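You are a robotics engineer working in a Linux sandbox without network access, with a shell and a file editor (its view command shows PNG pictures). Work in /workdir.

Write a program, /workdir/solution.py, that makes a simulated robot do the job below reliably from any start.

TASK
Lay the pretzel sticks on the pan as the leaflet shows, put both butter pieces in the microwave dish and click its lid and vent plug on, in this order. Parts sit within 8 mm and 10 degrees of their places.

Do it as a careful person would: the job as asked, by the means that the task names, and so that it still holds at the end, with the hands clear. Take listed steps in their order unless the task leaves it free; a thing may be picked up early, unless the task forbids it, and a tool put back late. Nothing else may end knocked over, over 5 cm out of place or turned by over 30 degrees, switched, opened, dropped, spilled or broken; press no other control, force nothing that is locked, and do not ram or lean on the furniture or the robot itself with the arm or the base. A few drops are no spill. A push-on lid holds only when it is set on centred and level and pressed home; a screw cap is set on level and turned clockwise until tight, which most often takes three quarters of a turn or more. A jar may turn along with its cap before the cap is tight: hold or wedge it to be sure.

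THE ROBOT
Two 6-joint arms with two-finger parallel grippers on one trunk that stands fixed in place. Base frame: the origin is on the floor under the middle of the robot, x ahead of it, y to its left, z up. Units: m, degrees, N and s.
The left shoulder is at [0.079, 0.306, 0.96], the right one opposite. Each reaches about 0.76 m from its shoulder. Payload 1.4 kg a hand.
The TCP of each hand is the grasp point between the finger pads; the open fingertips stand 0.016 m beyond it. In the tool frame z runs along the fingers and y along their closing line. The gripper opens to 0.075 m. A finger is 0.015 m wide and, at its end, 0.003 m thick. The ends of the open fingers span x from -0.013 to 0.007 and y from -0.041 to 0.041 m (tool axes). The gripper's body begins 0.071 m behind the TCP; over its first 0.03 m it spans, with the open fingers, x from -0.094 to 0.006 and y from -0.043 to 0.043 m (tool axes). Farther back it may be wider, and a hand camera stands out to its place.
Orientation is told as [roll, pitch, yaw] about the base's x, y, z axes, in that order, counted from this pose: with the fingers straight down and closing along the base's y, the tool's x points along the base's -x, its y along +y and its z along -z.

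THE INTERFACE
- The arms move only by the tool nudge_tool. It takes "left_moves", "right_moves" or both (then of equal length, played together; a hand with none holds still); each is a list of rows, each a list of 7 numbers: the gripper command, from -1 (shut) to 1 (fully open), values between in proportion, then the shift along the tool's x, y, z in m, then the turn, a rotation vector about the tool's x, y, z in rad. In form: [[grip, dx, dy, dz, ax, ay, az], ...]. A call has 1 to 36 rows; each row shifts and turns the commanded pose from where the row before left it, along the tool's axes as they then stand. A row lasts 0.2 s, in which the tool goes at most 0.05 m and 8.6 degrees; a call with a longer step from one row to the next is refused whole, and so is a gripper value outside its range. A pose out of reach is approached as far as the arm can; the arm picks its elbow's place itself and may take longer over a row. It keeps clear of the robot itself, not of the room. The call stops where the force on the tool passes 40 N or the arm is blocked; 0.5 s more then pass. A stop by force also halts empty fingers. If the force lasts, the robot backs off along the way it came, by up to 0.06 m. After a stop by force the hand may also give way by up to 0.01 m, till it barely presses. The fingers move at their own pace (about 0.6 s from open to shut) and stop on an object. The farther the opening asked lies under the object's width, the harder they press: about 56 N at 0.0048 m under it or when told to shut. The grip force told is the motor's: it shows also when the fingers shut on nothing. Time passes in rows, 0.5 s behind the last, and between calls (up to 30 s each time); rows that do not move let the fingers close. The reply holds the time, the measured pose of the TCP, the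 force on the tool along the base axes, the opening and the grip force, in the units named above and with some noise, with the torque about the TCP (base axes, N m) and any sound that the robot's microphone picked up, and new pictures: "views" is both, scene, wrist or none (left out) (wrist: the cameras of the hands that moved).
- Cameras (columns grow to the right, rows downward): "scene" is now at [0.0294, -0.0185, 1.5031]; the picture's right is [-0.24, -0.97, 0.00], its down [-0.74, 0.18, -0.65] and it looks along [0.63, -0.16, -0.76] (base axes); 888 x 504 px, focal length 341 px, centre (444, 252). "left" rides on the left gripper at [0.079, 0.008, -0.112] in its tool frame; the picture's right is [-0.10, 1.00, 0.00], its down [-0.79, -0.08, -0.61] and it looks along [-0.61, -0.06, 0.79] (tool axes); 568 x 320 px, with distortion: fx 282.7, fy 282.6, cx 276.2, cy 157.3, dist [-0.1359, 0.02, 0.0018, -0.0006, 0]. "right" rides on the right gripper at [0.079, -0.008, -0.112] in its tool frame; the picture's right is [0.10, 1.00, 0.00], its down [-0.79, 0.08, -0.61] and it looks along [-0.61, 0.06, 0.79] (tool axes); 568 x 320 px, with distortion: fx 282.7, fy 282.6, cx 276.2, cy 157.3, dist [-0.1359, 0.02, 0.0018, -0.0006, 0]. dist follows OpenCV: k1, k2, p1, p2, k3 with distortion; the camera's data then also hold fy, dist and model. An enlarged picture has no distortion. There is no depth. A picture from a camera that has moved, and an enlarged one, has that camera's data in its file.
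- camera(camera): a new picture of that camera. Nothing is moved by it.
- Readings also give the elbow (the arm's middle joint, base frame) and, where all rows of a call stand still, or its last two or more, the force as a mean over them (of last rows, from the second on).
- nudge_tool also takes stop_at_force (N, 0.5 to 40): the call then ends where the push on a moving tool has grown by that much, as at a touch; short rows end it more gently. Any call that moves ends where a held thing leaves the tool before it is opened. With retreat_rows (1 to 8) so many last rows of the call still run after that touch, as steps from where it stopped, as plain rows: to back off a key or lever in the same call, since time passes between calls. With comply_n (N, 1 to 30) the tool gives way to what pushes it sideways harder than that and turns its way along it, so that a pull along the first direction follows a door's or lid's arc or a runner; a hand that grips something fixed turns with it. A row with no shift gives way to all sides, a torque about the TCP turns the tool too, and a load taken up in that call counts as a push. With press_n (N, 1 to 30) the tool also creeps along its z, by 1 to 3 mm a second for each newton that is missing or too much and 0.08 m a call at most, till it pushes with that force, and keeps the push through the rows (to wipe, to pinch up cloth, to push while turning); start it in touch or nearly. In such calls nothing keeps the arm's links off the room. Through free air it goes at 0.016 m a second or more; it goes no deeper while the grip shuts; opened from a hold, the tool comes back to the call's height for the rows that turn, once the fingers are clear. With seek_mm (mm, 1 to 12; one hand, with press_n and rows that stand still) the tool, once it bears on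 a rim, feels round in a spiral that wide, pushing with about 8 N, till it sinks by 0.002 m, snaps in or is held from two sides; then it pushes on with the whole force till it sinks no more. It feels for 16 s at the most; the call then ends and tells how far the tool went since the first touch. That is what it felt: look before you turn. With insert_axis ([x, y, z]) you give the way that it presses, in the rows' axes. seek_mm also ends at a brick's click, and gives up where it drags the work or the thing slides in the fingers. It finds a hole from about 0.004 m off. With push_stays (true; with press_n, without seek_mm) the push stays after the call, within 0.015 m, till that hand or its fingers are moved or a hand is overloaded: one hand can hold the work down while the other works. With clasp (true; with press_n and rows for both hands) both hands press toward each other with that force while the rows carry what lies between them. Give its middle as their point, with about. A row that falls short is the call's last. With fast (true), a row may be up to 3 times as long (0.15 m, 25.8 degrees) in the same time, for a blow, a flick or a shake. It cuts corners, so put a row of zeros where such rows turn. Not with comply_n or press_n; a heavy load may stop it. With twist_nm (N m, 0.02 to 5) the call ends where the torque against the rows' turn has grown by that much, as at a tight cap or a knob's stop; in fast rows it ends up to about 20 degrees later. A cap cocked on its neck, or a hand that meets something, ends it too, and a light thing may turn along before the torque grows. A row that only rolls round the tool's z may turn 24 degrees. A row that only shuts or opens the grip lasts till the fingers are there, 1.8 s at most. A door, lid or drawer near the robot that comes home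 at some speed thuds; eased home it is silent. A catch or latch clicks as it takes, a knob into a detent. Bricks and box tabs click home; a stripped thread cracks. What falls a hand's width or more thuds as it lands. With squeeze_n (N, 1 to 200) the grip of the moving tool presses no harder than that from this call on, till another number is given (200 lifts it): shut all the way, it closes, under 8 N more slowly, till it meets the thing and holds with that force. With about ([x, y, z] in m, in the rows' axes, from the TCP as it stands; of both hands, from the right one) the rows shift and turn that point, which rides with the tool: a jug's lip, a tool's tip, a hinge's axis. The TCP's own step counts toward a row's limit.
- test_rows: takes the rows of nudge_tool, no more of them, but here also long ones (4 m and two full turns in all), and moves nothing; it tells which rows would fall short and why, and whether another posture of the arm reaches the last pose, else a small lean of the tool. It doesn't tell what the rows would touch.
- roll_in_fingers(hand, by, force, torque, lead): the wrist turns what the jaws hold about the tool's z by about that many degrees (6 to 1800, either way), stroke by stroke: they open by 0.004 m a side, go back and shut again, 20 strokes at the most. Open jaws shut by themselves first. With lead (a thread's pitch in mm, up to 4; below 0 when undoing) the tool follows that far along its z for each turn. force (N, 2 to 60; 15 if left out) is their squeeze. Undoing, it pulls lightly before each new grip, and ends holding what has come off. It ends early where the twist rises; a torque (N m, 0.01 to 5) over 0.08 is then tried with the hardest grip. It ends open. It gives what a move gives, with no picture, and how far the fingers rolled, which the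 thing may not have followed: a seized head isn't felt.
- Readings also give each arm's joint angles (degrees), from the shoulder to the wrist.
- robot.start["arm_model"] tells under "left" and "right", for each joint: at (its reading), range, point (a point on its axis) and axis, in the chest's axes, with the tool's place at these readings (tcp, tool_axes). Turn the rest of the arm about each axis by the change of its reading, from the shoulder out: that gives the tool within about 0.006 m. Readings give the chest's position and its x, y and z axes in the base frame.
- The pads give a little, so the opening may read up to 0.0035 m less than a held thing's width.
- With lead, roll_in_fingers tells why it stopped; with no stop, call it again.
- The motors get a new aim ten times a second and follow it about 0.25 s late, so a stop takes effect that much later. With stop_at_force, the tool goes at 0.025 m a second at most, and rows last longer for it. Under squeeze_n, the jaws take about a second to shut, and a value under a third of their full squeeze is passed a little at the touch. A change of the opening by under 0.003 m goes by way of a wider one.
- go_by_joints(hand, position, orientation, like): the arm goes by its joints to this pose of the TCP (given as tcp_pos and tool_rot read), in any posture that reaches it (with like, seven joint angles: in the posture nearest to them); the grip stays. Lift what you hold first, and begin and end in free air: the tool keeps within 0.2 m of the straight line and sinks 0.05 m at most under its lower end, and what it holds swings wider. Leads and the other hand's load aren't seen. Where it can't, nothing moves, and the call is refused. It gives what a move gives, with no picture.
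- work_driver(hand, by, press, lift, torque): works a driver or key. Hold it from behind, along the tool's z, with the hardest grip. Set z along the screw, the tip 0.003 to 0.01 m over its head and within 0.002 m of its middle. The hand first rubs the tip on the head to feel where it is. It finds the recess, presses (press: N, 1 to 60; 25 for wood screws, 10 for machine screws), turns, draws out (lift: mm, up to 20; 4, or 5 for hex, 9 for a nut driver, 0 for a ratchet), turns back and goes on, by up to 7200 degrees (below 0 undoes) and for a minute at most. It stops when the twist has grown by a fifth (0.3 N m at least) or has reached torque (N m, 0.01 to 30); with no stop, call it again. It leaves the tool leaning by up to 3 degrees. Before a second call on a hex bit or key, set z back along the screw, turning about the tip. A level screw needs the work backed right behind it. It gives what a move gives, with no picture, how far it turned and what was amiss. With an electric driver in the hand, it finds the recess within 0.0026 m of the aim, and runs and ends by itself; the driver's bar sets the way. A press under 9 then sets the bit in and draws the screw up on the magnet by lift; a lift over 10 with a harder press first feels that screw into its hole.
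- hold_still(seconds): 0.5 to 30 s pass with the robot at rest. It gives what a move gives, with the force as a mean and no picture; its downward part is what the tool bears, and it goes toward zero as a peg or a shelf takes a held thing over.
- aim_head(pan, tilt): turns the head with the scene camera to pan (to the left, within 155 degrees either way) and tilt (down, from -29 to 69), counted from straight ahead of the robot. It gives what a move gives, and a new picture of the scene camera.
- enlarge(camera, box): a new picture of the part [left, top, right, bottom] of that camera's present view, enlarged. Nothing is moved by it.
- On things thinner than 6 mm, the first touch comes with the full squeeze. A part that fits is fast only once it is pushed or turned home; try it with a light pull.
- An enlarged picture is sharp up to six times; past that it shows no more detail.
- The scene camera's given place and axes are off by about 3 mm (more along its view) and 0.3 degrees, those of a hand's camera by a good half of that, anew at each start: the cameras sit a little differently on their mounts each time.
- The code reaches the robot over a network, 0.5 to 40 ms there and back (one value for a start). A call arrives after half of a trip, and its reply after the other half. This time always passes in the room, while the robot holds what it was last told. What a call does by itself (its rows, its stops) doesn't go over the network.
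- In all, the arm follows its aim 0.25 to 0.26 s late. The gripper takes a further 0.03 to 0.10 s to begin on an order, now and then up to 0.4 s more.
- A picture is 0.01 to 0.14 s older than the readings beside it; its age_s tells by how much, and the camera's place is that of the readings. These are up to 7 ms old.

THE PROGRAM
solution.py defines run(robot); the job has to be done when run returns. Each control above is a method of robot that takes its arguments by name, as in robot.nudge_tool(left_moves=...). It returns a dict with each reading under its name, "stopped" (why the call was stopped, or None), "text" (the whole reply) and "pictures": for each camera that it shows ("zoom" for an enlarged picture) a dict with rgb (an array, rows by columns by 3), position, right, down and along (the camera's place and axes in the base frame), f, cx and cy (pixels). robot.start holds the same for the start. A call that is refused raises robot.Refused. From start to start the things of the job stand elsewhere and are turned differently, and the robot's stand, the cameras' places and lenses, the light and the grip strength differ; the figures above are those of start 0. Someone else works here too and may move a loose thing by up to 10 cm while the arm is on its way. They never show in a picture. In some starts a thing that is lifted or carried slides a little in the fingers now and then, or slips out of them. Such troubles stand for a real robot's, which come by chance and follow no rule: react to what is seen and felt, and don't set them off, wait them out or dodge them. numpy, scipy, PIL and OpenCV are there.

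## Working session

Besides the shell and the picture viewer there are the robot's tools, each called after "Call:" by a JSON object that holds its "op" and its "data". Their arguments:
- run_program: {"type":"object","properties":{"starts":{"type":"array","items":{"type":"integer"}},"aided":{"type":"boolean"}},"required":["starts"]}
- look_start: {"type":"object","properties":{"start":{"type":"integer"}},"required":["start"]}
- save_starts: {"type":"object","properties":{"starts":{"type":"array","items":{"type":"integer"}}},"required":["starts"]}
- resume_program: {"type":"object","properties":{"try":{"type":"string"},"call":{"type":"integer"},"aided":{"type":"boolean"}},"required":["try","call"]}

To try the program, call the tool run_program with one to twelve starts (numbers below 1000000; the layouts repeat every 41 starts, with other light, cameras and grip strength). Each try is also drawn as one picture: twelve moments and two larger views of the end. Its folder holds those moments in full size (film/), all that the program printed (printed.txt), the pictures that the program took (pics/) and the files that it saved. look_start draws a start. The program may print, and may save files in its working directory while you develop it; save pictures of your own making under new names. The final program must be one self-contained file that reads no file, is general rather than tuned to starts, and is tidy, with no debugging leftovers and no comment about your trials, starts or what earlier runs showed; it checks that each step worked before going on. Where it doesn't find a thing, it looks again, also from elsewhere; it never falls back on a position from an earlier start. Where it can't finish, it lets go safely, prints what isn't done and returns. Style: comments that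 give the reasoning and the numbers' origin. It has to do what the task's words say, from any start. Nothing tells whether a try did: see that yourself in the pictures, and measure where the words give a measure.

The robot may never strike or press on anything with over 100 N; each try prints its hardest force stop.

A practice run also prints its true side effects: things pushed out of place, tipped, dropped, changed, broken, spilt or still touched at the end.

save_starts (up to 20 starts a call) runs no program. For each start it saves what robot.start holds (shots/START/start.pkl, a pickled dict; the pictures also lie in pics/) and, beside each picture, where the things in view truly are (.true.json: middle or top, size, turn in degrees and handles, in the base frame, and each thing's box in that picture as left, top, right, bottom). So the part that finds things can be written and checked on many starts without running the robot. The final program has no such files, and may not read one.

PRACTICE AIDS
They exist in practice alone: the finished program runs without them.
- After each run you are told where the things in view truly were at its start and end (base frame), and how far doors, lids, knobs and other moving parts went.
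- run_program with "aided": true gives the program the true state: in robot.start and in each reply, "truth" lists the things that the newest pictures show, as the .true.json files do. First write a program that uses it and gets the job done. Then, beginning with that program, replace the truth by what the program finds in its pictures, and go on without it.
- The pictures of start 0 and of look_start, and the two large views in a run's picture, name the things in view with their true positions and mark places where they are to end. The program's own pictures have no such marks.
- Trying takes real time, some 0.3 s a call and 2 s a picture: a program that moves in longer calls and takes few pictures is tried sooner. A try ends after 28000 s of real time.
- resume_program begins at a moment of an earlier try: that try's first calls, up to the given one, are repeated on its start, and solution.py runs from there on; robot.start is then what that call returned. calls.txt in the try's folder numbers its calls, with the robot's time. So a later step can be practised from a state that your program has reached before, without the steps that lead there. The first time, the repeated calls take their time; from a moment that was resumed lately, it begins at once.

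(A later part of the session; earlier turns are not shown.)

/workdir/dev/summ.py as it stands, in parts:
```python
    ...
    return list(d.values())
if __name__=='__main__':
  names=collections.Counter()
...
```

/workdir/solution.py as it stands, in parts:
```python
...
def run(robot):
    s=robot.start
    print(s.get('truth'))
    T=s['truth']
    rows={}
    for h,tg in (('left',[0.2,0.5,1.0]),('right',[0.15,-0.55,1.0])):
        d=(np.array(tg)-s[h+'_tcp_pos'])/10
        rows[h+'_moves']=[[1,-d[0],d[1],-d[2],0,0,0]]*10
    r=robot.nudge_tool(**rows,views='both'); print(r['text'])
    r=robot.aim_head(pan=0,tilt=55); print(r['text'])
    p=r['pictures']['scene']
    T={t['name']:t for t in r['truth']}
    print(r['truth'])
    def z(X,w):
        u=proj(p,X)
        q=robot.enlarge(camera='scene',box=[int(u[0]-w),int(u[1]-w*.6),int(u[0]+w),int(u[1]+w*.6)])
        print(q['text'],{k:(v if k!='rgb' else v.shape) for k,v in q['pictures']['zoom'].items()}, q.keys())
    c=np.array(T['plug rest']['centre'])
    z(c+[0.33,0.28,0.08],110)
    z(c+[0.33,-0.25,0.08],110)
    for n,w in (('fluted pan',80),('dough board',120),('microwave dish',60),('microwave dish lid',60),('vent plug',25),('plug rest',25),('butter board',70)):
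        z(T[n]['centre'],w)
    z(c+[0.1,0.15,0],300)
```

Call:
{"op": "run_program", "data": {"starts": [4,25], "aided": true}}

```text
start 4: the program crashed; ended at 4 s after 2 calls; force stops 0; side effects: none; picture: runs/004_start4/film.png
truly, at the start (base frame, m): fluted pan middle [0.439, -0.042, 0.734], turned -90.0 degrees; salted pretzel stick middle [0.437, 0.443, 0.751], turned -5.0 degrees; rye pretzel stick middle [0.425, 0.301, 0.751], turned -152.0 degrees; salted pretzel stick middle [0.437, 0.396, 0.751], turned -6.0 degrees; rye pretzel stick middle [0.275, 0.303, 0.737], turned 87.0 degrees; salted pretzel stick middle [0.413, 0.21, 0.751], turned -4.0 degrees; rye pretzel stick middle [0.418, 0.162, 0.751], turned -5.0 degrees; salted pretzel stick middle [0.248, 0.125, 0.737], turned -82.0 degrees; microwave dish middle [0.38, -0.347, 0.748], turned -93.0 degrees; whole butter stick middle [0.27, -0.403, 0.747], turned -93.0 degrees; half butter stick middle [0.245, -0.285, 0.747], turned 43.0 degrees; microwave dish lid middle [0.48, -0.369, 0.737], turned -89.0 degrees; vent plug middle [0.267, -0.064, 0.736], turned 2.0 degrees; dough board middle [0.425, 0.303, 0.732], turned -95.0 degrees; plug rest middle [0.277, -0.16, 0.731], turned -90.0 degrees; butter board middle [0.273, -0.358, 0.728], turned -93.0 degrees
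truly, at the end (base frame, m): fluted pan middle [0.439, -0.042, 0.734], turned -90.0 degrees; salted pretzel stick middle [0.437, 0.443, 0.751], turned -5.0 degrees; rye pretzel stick middle [0.425, 0.301, 0.751], turned -152.0 degrees; salted pretzel stick middle [0.437, 0.396, 0.751], turned -6.0 degrees; rye pretzel stick middle [0.275, 0.303, 0.737], turned 87.0 degrees; salted pretzel stick middle [0.413, 0.21, 0.751], turned -4.0 degrees; rye pretzel stick middle [0.418, 0.162, 0.751], turned -5.0 degrees; salted pretzel stick middle [0.248, 0.125, 0.737], turned -82.0 degrees; microwave dish middle [0.38, -0.347, 0.748], turned -93.0 degrees; whole butter stick middle [0.27, -0.403, 0.747], turned -93.0 degrees; half butter stick middle [0.245, -0.285, 0.747], turned 43.0 degrees; microwave dish lid middle [0.48, -0.369, 0.737], turned -89.0 degrees; vent plug middle [0.267, -0.064, 0.736], turned 2.0 degrees; caddy handle middle [0.292, -0.605, 0.751], turned 0.0 degrees; caddy slat middle [0.347, -0.6, 0.753], turned -90.0 degrees; butter board middle [0.273, -0.358, 0.728], turned -93.0 degrees
.0, 'tilt': 0, 'foot_top_z': [0.739, 0.762]}, {'name': 'rye pretzel stick', 'centre': [0.425, 0.301, 0.751], 'size': [0.145, 0.027, 0.023], 'yaw': -152.0, 'tilt': 0, 'foot_top_z': [0.739, 0.762]}, {'name': 'salted pretzel stick', 'centre': [0.437, 0.396, 0.751], 'size': [0.145, 0.027, 0.023], 'yaw': -6.0, 'tilt': 0, 'foot_top_z': [0.739, 0.762]}, {'name': 'rye pretzel stick', 'centre': [0.275, 0.303, 0.737], 'size': [0.145, 0.027, 0.023], 'yaw': 87.0, 'tilt': 0, 'foot_top_z': [0.725, 0.748]}, {'name': 'salted pretzel stick', 'centre': [0.413, 0.21, 0.751], 'size': [0.145, 0.027, 0.023], 'yaw': -4.0, 'tilt': 0, 'foot_top_z': [0.739, 0.762]}, {'name': 'rye pretzel stick',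 'centre': [0.418, 0.162, 0.751], 'size': [0.145, 0.027, 0.023], 'yaw': -5.0, 'tilt': 0, 'foot_top_z': [0.739, 0.762]}, {'name': 'salted pretzel stick', 'centre': [0.248, 0.125, 0.737], 'size': [0.145, 0.027, 0.023], 'yaw': -82.0, 'tilt': 0, 'foot_top_z': [0.725, 0.748]}, {'name': 'microwave dish', 'centre': [0.38, -0.347, 0.748], 'size': [0.206, 0.072, 0.046], 'yaw': -93.0, 'tilt': 0, 'foot_top_z': [0.725, 0.771]}, {'name': 'whole butter stick', 'centre': [0.27, -0.403, 0.747], 'size': [0.12, 0.032, 0.032], 'yaw': -93.0, 'tilt': 0, 'foot_top_z': [0.731, 0.763]}, {'name': 'half butter stick', 'centre': [0.245, -0.285, 0.747], 'size': [0.06, 0.032, 0.032], 'yaw': 43.0, 'tilt': 11, 'foot_top_z': [0.725, 0.768]}, {'name': 'microwave dish lid', 'centre': [0.48, -0.369, 0.737], 'size': [0.212, 0.078, 0.025], 'yaw': -89.0, 'tilt': 0, 'foot_top_z': [0.725, 0.75]}, {'name': 'vent plug', 'centre': [0.267, -0.064, 0.736], 'size': [0.022, 0.022, 0.023], 'yaw': 2.0, 'tilt': 0, 'foot_top_z': [0.725, 0.748]}, {'name': 'caddy handle', 'centre': [0.292, -0.605, 0.751], 'size': [0.03, 0.03, 0.207], 'yaw': 0.0, 'tilt': 90, 'foot_top_z': [0.733, 0.768]}, {'name': 'caddy slat', 'centre': [0.347, -0.6, 0.753], 'size': [0.2, 0.008, 0.04], 'yaw': -90.0, 'tilt': 0, 'foot_top_z': [0.733, 0.773]}, {'name': 'butter board', 'centre': [0.273, -0.358, 0.728], 'size': [0.235, 0.058, 0.006], 'yaw': -93.0, 'tilt': 0, 'foot_top_z': [0.725, 0.731]}]
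Traceback (most recent call last):
  File "solution.py", line 22, in run
    c=np.array(T['plug rest']['centre'])
               ~^^^^^^^^^^^^^
KeyError: 'plug rest'

start 25: the program crashed; ended at 4 s after 2 calls; force stops 0; side effects: none; picture: runs/004_start25/film.png
truly, at the start (base frame, m): fluted pan middle [0.42, -0.055, 0.734], turned -90.0 degrees; salted pretzel stick middle [0.423, 0.441, 0.751], turned 2.0 degrees; rye pretzel stick middle [0.43, 0.253, 0.751], turned 1.0 degrees; salted pretzel stick middle [0.429, 0.394, 0.751], turned 1.0 degrees; rye pretzel stick middle [0.421, 0.346, 0.751], turned 3.0 degrees; salted pretzel stick middle [0.426, 0.206, 0.751], turned 3.0 degrees; rye pretzel stick middle [0.318, 0.367, 0.737], turned 90.0 degrees; salted pretzel stick middle [0.263, 0.199, 0.737], turned 77.0 degrees; microwave dish middle [0.39, -0.361, 0.748], turned -93.0 degrees; whole butter stick middle [0.27, -0.371, 0.747], turned 106.0 degrees; half butter stick middle [0.561, -0.069, 0.741], turned 63.0 degrees; microwave dish lid middle [0.518, -0.357, 0.737], turned -90.0 degrees; vent plug middle [0.327, -0.243, 0.735], turned 59.0 degrees; plug rest middle [0.277, -0.16, 0.731], turned -90.0 degrees; butter board middle [0.29, -0.355, 0.728], turned -89.0 degrees; dough board middle [0.427, 0.3, 0.732], turned -88.0 degrees
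truly, at the end (base frame, m): fluted pan middle [0.42, -0.055, 0.734], turned -90.0 degrees; salted pretzel stick middle [0.423, 0.441, 0.751], turned 2.0 degrees; rye pretzel stick middle [0.43, 0.253, 0.751], turned 1.0 degrees; salted pretzel stick middle [0.429, 0.394, 0.751], turned 1.0 degrees; rye pretzel stick middle [0.421, 0.346, 0.751], turned 3.0 degrees; salted pretzel stick middle [0.426, 0.206, 0.751], turned 3.0 degrees; rye pretzel stick middle [0.318, 0.367, 0.737], turned 90.0 degrees; salted pretzel stick middle [0.263, 0.199, 0.737], turned 77.0 degrees; microwave dish middle [0.39, -0.361, 0.748], turned -93.0 degrees; whole butter stick middle [0.27, -0.371, 0.747], turned 106.0 degrees; half butter stick middle [0.561, -0.069, 0.741], turned 63.0 degrees; microwave dish lid middle [0.518, -0.357, 0.737], turned -90.0 degrees; vent plug middle [0.327, -0.243, 0.735], turned 59.0 degrees; caddy handle middle [0.292, -0.605, 0.751], turned 0.0 degrees; caddy slat middle [0.347, -0.6, 0.753], turned -90.0 degrees; caddy end board middle [0.439, -0.6, 0.837], turned 0.0 degrees
yaw': 2.0, 'tilt': 0, 'foot_top_z': [0.739, 0.762]}, {'name': 'rye pretzel stick', 'centre': [0.43, 0.253, 0.751], 'size': [0.145, 0.027, 0.023], 'yaw': 1.0, 'tilt': 0, 'foot_top_z': [0.739, 0.762]}, {'name': 'salted pretzel stick', 'centre': [0.429, 0.394, 0.751], 'size': [0.145, 0.027, 0.023], 'yaw': 1.0, 'tilt': 0, 'foot_top_z': [0.739, 0.762]}, {'name': 'rye pretzel stick', 'centre': [0.421, 0.346, 0.751], 'size': [0.145, 0.027, 0.023], 'yaw': 3.0, 'tilt': 0, 'foot_top_z': [0.739, 0.762]}, {'name': 'salted pretzel stick', 'centre': [0.426, 0.206, 0.751], 'size': [0.145, 0.027, 0.023], 'yaw': 3.0, 'tilt': 0, 'foot_top_z': [0.739, 0.762]}, {'name': 'rye pretzel stick', 'centre':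 [0.318, 0.367, 0.737], 'size': [0.145, 0.027, 0.023], 'yaw': 90.0, 'tilt': 0, 'foot_top_z': [0.725, 0.748]}, {'name': 'salted pretzel stick', 'centre': [0.263, 0.199, 0.737], 'size': [0.145, 0.027, 0.023], 'yaw': 77.0, 'tilt': 0, 'foot_top_z': [0.725, 0.748]}, {'name': 'microwave dish', 'centre': [0.39, -0.361, 0.748], 'size': [0.206, 0.072, 0.046], 'yaw': -93.0, 'tilt': 0, 'foot_top_z': [0.725, 0.771]}, {'name': 'whole butter stick', 'centre': [0.27, -0.371, 0.747], 'size': [0.12, 0.032, 0.032], 'yaw': 106.0, 'tilt': 0, 'foot_top_z': [0.731, 0.763]}, {'name': 'half butter stick', 'centre': [0.561, -0.069, 0.741], 'size': [0.06, 0.032, 0.032], 'yaw': 63.0, 'tilt': 0, 'foot_top_z': [0.725, 0.757]}, {'name': 'microwave dish lid', 'centre': [0.518, -0.357, 0.737], 'size': [0.212, 0.078, 0.025], 'yaw': -90.0, 'tilt': 0, 'foot_top_z': [0.725, 0.75]}, {'name': 'vent plug', 'centre': [0.327, -0.243, 0.735], 'size': [0.022, 0.022, 0.023], 'yaw': 59.0, 'tilt': 64, 'foot_top_z': [0.716, 0.754]}, {'name': 'caddy handle', 'centre': [0.292, -0.605, 0.751], 'size': [0.03, 0.03, 0.207], 'yaw': 0.0, 'tilt': 90, 'foot_top_z': [0.733, 0.768]}, {'name': 'caddy slat', 'centre': [0.347, -0.6, 0.753], 'size': [0.2, 0.008, 0.04], 'yaw': -90.0, 'tilt': 0, 'foot_top_z': [0.733, 0.773]}, {'name': 'caddy end board', 'centre': [0.439, -0.6, 0.837], 'size': [0.012, 0.19, 0.208], 'yaw': 0.0, 'tilt': 0, 'foot_top_z': [0.733, 0.941]}]
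Traceback (most recent call last):
  File "solution.py", line 22, in run
    c=np.array(T['plug rest']['centre'])
               ~^^^^^^^^^^^^^
KeyError: 'plug rest'
```

```bash
cd /workdir; python3 - <<'E'
s=open('solution.py').read()
s=s.replace("c=np.array(T['plug rest']['centre'])","c=np.array(T['fluted pan']['centre'])-[0.15,0.11,0]; T['plug rest']={'centre':c}; T['dough board']={'centre':c+[.13,.46,0]}; T['butter board']={'centre':c+[0,-.2,0]}")
s=s.replace("    print(s.get('truth'))\n","").replace("    print(r['truth'])\n","").replace("        print(q['text'],{k:(v if k!='rgb' else v.shape) for k,v in q['pictures']['zoom'].items()}, q.keys())","        if w==300: print(q['text'],{k:(v if k!='rgb' else v.shape) for k,v in q['pictures']['zoom'].items()}, q.keys())")
open('solution.py','w').write(s)
E
cat runs/004_start4/calls.txt; ls -R runs/004_start4; grep -v "^\[" runs/004_start4/printed.txt | head -30
```

```text
1 2.6 s nudge_tool
2 3.8 s aim_head
runs/004_start4:
calls.txt
film
film.png
pics
printed.txt
solution.py

runs/004_start4/film:
00_0s.png
01_0s.png
02_3s.png
03_3s.png
04_3s.png
05_3s.png
06_4s.png
07_4s.png
08_4s.png
09_4s.png
10_4s.png
11_4s.png

runs/004_start4/pics:
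000_left.json
000_left.png
000_right.json
000_right.png
000_scene.json
000_scene.png
001_left.json
001_left.png
001_right.json
001_right.png
001_scene.json
001_scene.png
002_scene.json
002_scene.png
clock: 2.6
left_tcp_pos: [0.2017, 0.5009, 1.0009]
left_tool_rot: [1.0, 0.1, 0.3]
left_contact_force: [2.5, 1.7, 1.2]
left_wrist_torque: [0.08, 0.05, 0.02]
left_finger_gap: 0.075
left_gripper_force: 0.1
left_joint angles: [-46.8, -0.2, 0.0, 100.0, 79.5, 90.8, -46.5]
left_elbow: [0.073, 0.3139, 1.224]
right_tcp_pos: [0.1461, -0.5496, 0.9951]
right_tool_rot: [0.4, -0.1, -0.1]
right_contact_force: [-0.7, 3.6, -2.6]
right_wrist_torque: [-0.01, 0.03, -0.03]
right_finger_gap: 0.075
right_gripper_force: 0.0
right_joint angles: [-62.6, 2.4, 0.0, 98.8, 79.1, 89.8, -62.5]
right_elbow: [0.074, -0.3271, 1.2241]
left joints allow a turn about the tool's z of: [70.0, -180.0]
right joints allow a turn about the tool's z of: [190.0, -50.0]
chest position: [0.0, -0.0001, 0.9601]
chest axes: [[1.0, 0.0, 0.0], [0.0, 1.0, 0.0], [0.0, 0.0, 1.0]]
head pan, tilt: [0.5, 65.2]
clock: 3.8
left_tcp_pos: [0.2016, 0.5009, 1.0009]
left_tool_rot: [1.0, 0.1, 0.3]
left_contact_force: [1.8, 0.9, 0.7]
left_wrist_torque: [0.04, -0.02, 0.05]
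left_finger_gap: 0.075
left_gripper_force: 0.0
left_joint angles: [-46.8, -0.2, 0.0, 100.0, 79.5, 90.8, -46.5]
```

Call:
{"op": "run_program", "data": {"starts": [25], "aided": true}}

```text
start 25: the program ran to its end; ended at 4 s after 12 calls; force stops 0; side effects: none; picture: runs/005_start25/film.png
truly, at the start (base frame, m): fluted pan middle [0.42, -0.055, 0.734], turned -90.0 degrees; salted pretzel stick middle [0.423, 0.441, 0.751], turned 2.0 degrees; rye pretzel stick middle [0.43, 0.253, 0.751], turned 1.0 degrees; salted pretzel stick middle [0.429, 0.394, 0.751], turned 1.0 degrees; rye pretzel stick middle [0.421, 0.346, 0.751], turned 3.0 degrees; salted pretzel stick middle [0.426, 0.206, 0.751], turned 3.0 degrees; rye pretzel stick middle [0.318, 0.367, 0.737], turned 90.0 degrees; salted pretzel stick middle [0.263, 0.199, 0.737], turned 77.0 degrees; microwave dish middle [0.39, -0.361, 0.748], turned -93.0 degrees; whole butter stick middle [0.27, -0.371, 0.747], turned 106.0 degrees; half butter stick middle [0.561, -0.069, 0.741], turned 63.0 degrees; microwave dish lid middle [0.518, -0.357, 0.737], turned -90.0 degrees; vent plug middle [0.327, -0.243, 0.735], turned 59.0 degrees; plug rest middle [0.277, -0.16, 0.731], turned -90.0 degrees; butter board middle [0.29, -0.355, 0.728], turned -89.0 degrees; dough board middle [0.427, 0.3, 0.732], turned -88.0 degrees
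truly, at the end (base frame, m): fluted pan middle [0.42, -0.055, 0.734], turned -90.0 degrees; salted pretzel stick middle [0.423, 0.441, 0.751], turned 2.0 degrees; rye pretzel stick middle [0.43, 0.253, 0.751], turned 1.0 degrees; salted pretzel stick middle [0.429, 0.394, 0.751], turned 1.0 degrees; rye pretzel stick middle [0.421, 0.346, 0.751], turned 3.0 degrees; salted pretzel stick middle [0.426, 0.206, 0.751], turned 3.0 degrees; rye pretzel stick middle [0.318, 0.367, 0.737], turned 90.0 degrees; salted pretzel stick middle [0.263, 0.199, 0.737], turned 77.0 degrees; microwave dish middle [0.39, -0.361, 0.748], turned -93.0 degrees; whole butter stick middle [0.27, -0.371, 0.747], turned 106.0 degrees; half butter stick middle [0.561, -0.069, 0.741], turned 63.0 degrees; microwave dish lid middle [0.518, -0.357, 0.737], turned -90.0 degrees; vent plug middle [0.327, -0.243, 0.735], turned 59.0 degrees; caddy handle middle [0.292, -0.605, 0.751], turned 0.0 degrees; caddy slat middle [0.347, -0.6, 0.753], turned -90.0 degrees; caddy end board middle [0.439, -0.6, 0.837], turned 0.0 degrees
clock: 2.6
left_tcp_pos: [0.1978, 0.4998, 0.9993]
left_tool_rot: [0.5, 0.6, 0.0]
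left_contact_force: [-2.7, -3.8, -2.9]
left_wrist_torque: [0.02, 0.0, 0.04]
left_finger_gap: 0.0751
left_gripper_force: 0.1
left_joint angles: [-47.2, -0.3, 0.0, 100.6, 79.7, 90.7, -47.3]
left_elbow: [0.0729, 0.314, 1.2241]
right_tcp_pos: [0.146, -0.5489, 0.9939]
right_tool_rot: [0.4, 0.0, -0.2]
right_contact_force: [-0.2, 2.6, -2.1]
right_wrist_torque: [-0.02, 0.09, -0.07]
right_finger_gap: 0.0751
right_gripper_force: 0.0
right_joint angles: [-62.5, 2.2, 0.0, 99.2, 78.9, 89.8, -62.3]
right_elbow: [0.074, -0.327, 1.2241]
left joints allow a turn about the tool's z of: [70.0, -180.0]
right joints allow a turn about the tool's z of: [190.0, -50.0]
chest position: [-0.0001, 0.0, 0.9599]
chest axes: [[1.0, 0.0, 0.0], [0.0, 1.0, 0.0], [0.0, 0.0, 1.0]]
head pan, tilt: [0.7, 62.9]
clock: 3.7
left_tcp_pos: [0.1978, 0.4999, 0.9993]
left_tool_rot: [0.5, 0.6, 0.0]
left_contact_force: [-1.3, -2.6, -1.4]
left_wrist_torque: [0.04, 0.02, 0.03]
left_finger_gap: 0.0751
left_gripper_force: 0.1
left_joint angles: [-47.2, -0.3, 0.0, 100.6, 79.7, 90.8, -47.3]
left_elbow: [0.0729, 0.314, 1.2241]
right_tcp_pos: [0.1464, -0.5495, 0.9942]
right_tool_rot: [0.3, 0.0, -0.2]
right_contact_force: [0.1, 2.8, -1.1]
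right_wrist_torque: [-0.03, 0.05, -0.03]
right_finger_gap: 0.0751
right_gripper_force: 0.1
right_joint angles: [-62.5, 2.3, 0.0, 99.0, 78.9, 89.8, -62.3]
right_elbow: [0.074, -0.327, 1.2241]
chest position: [-0.0001, 0.0, 0.9599]
chest axes: [[1.0, 0.0, 0.0], [0.0, 1.0, 0.0], [0.0, 0.0, 1.0]]
head pan, tilt: [0.0, 55.1]
1.40 times; it has an f, cx and cy of its own {'position': array([2.6000e-02, 1.0000e-04, 1.4954e+00]), 'right': array([ 7.e-04, -1.e+00,  0.e+00]), 'down': array([-8.203e-01, -6.000e-04, -5.720e-01]), 'along': array([ 5.720e-01,  4.000e-04, -8.203e-01]), 'f': 502.2, 'cx': 435.6, 'cy': 159.6, 'age_s': 0.109, 'rgb': (504, 888, 3)} dict_keys(['stopped', 'text', '1.40 times; it has an f, cx and cy of its own', 'truth', 'pictures'])
```

```bash
cd /workdir; ls runs/005_start25/pics/; cat > dev/mont.py <<'E'
import cv2,numpy as np,sys
def mont(files,out,cols=2,w=888):
    ims=[]
    for f in files:
        im=cv2.imread(f) if isinstance(f,str) else f
        im=cv2.resize(im,(w,int(round(im.shape[0]*w/im.shape[1]))),interpolation=cv2.INTER_AREA if w<im.shape[1] else cv2.INTER_CUBIC)
        if isinstance(f,str): cv2.putText(im,f.replace('runs/','').replace('pics/','')[-34:],(4,14),0,0.45,(0,255,0),1)
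        ims.append(im)
    h=max(i.shape[0] for i in ims)
    ims=[np.pad(i,((0,h-i.shape[0]),(0,0),(0,0))) for i in ims]
    while len(ims)%cols: ims.append(ims[0]*0)
    cv2.imwrite(out,np.vstack([np.hstack(ims[i:i+cols]) for i in range(0,len(ims),cols)]))
if __name__=='__main__':
    mont(sys.argv[4:],sys.argv[1],int(sys.argv[2]),int(sys.argv[3]))
E
P=runs/005_start25/pics; python3 dev/mont.py pics/a.png 2 888 $(ls $P/*zoom*.png | head -4);  python3 dev/mont.py pics/b.png 2 888 $(ls $P/*zoom*.png | tail -6)
```

```text
000_left.json
000_left.png
000_right.json
000_right.png
000_scene.json
000_scene.png
001_left.json
001_left.png
001_right.json
001_right.png
001_scene.json
001_scene.png
002_scene.json
002_scene.png
003_zoom.json
003_zoom.png
004_zoom.json
004_zoom.png
005_zoom.json
005_zoom.png
006_zoom.json
006_zoom.png
007_zoom.json
007_zoom.png
008_zoom.json
008_zoom.png
009_zoom.json
009_zoom.png
010_zoom.json
010_zoom.png
011_zoom.json
011_zoom.png
012_zoom.json
012_zoom.png
```

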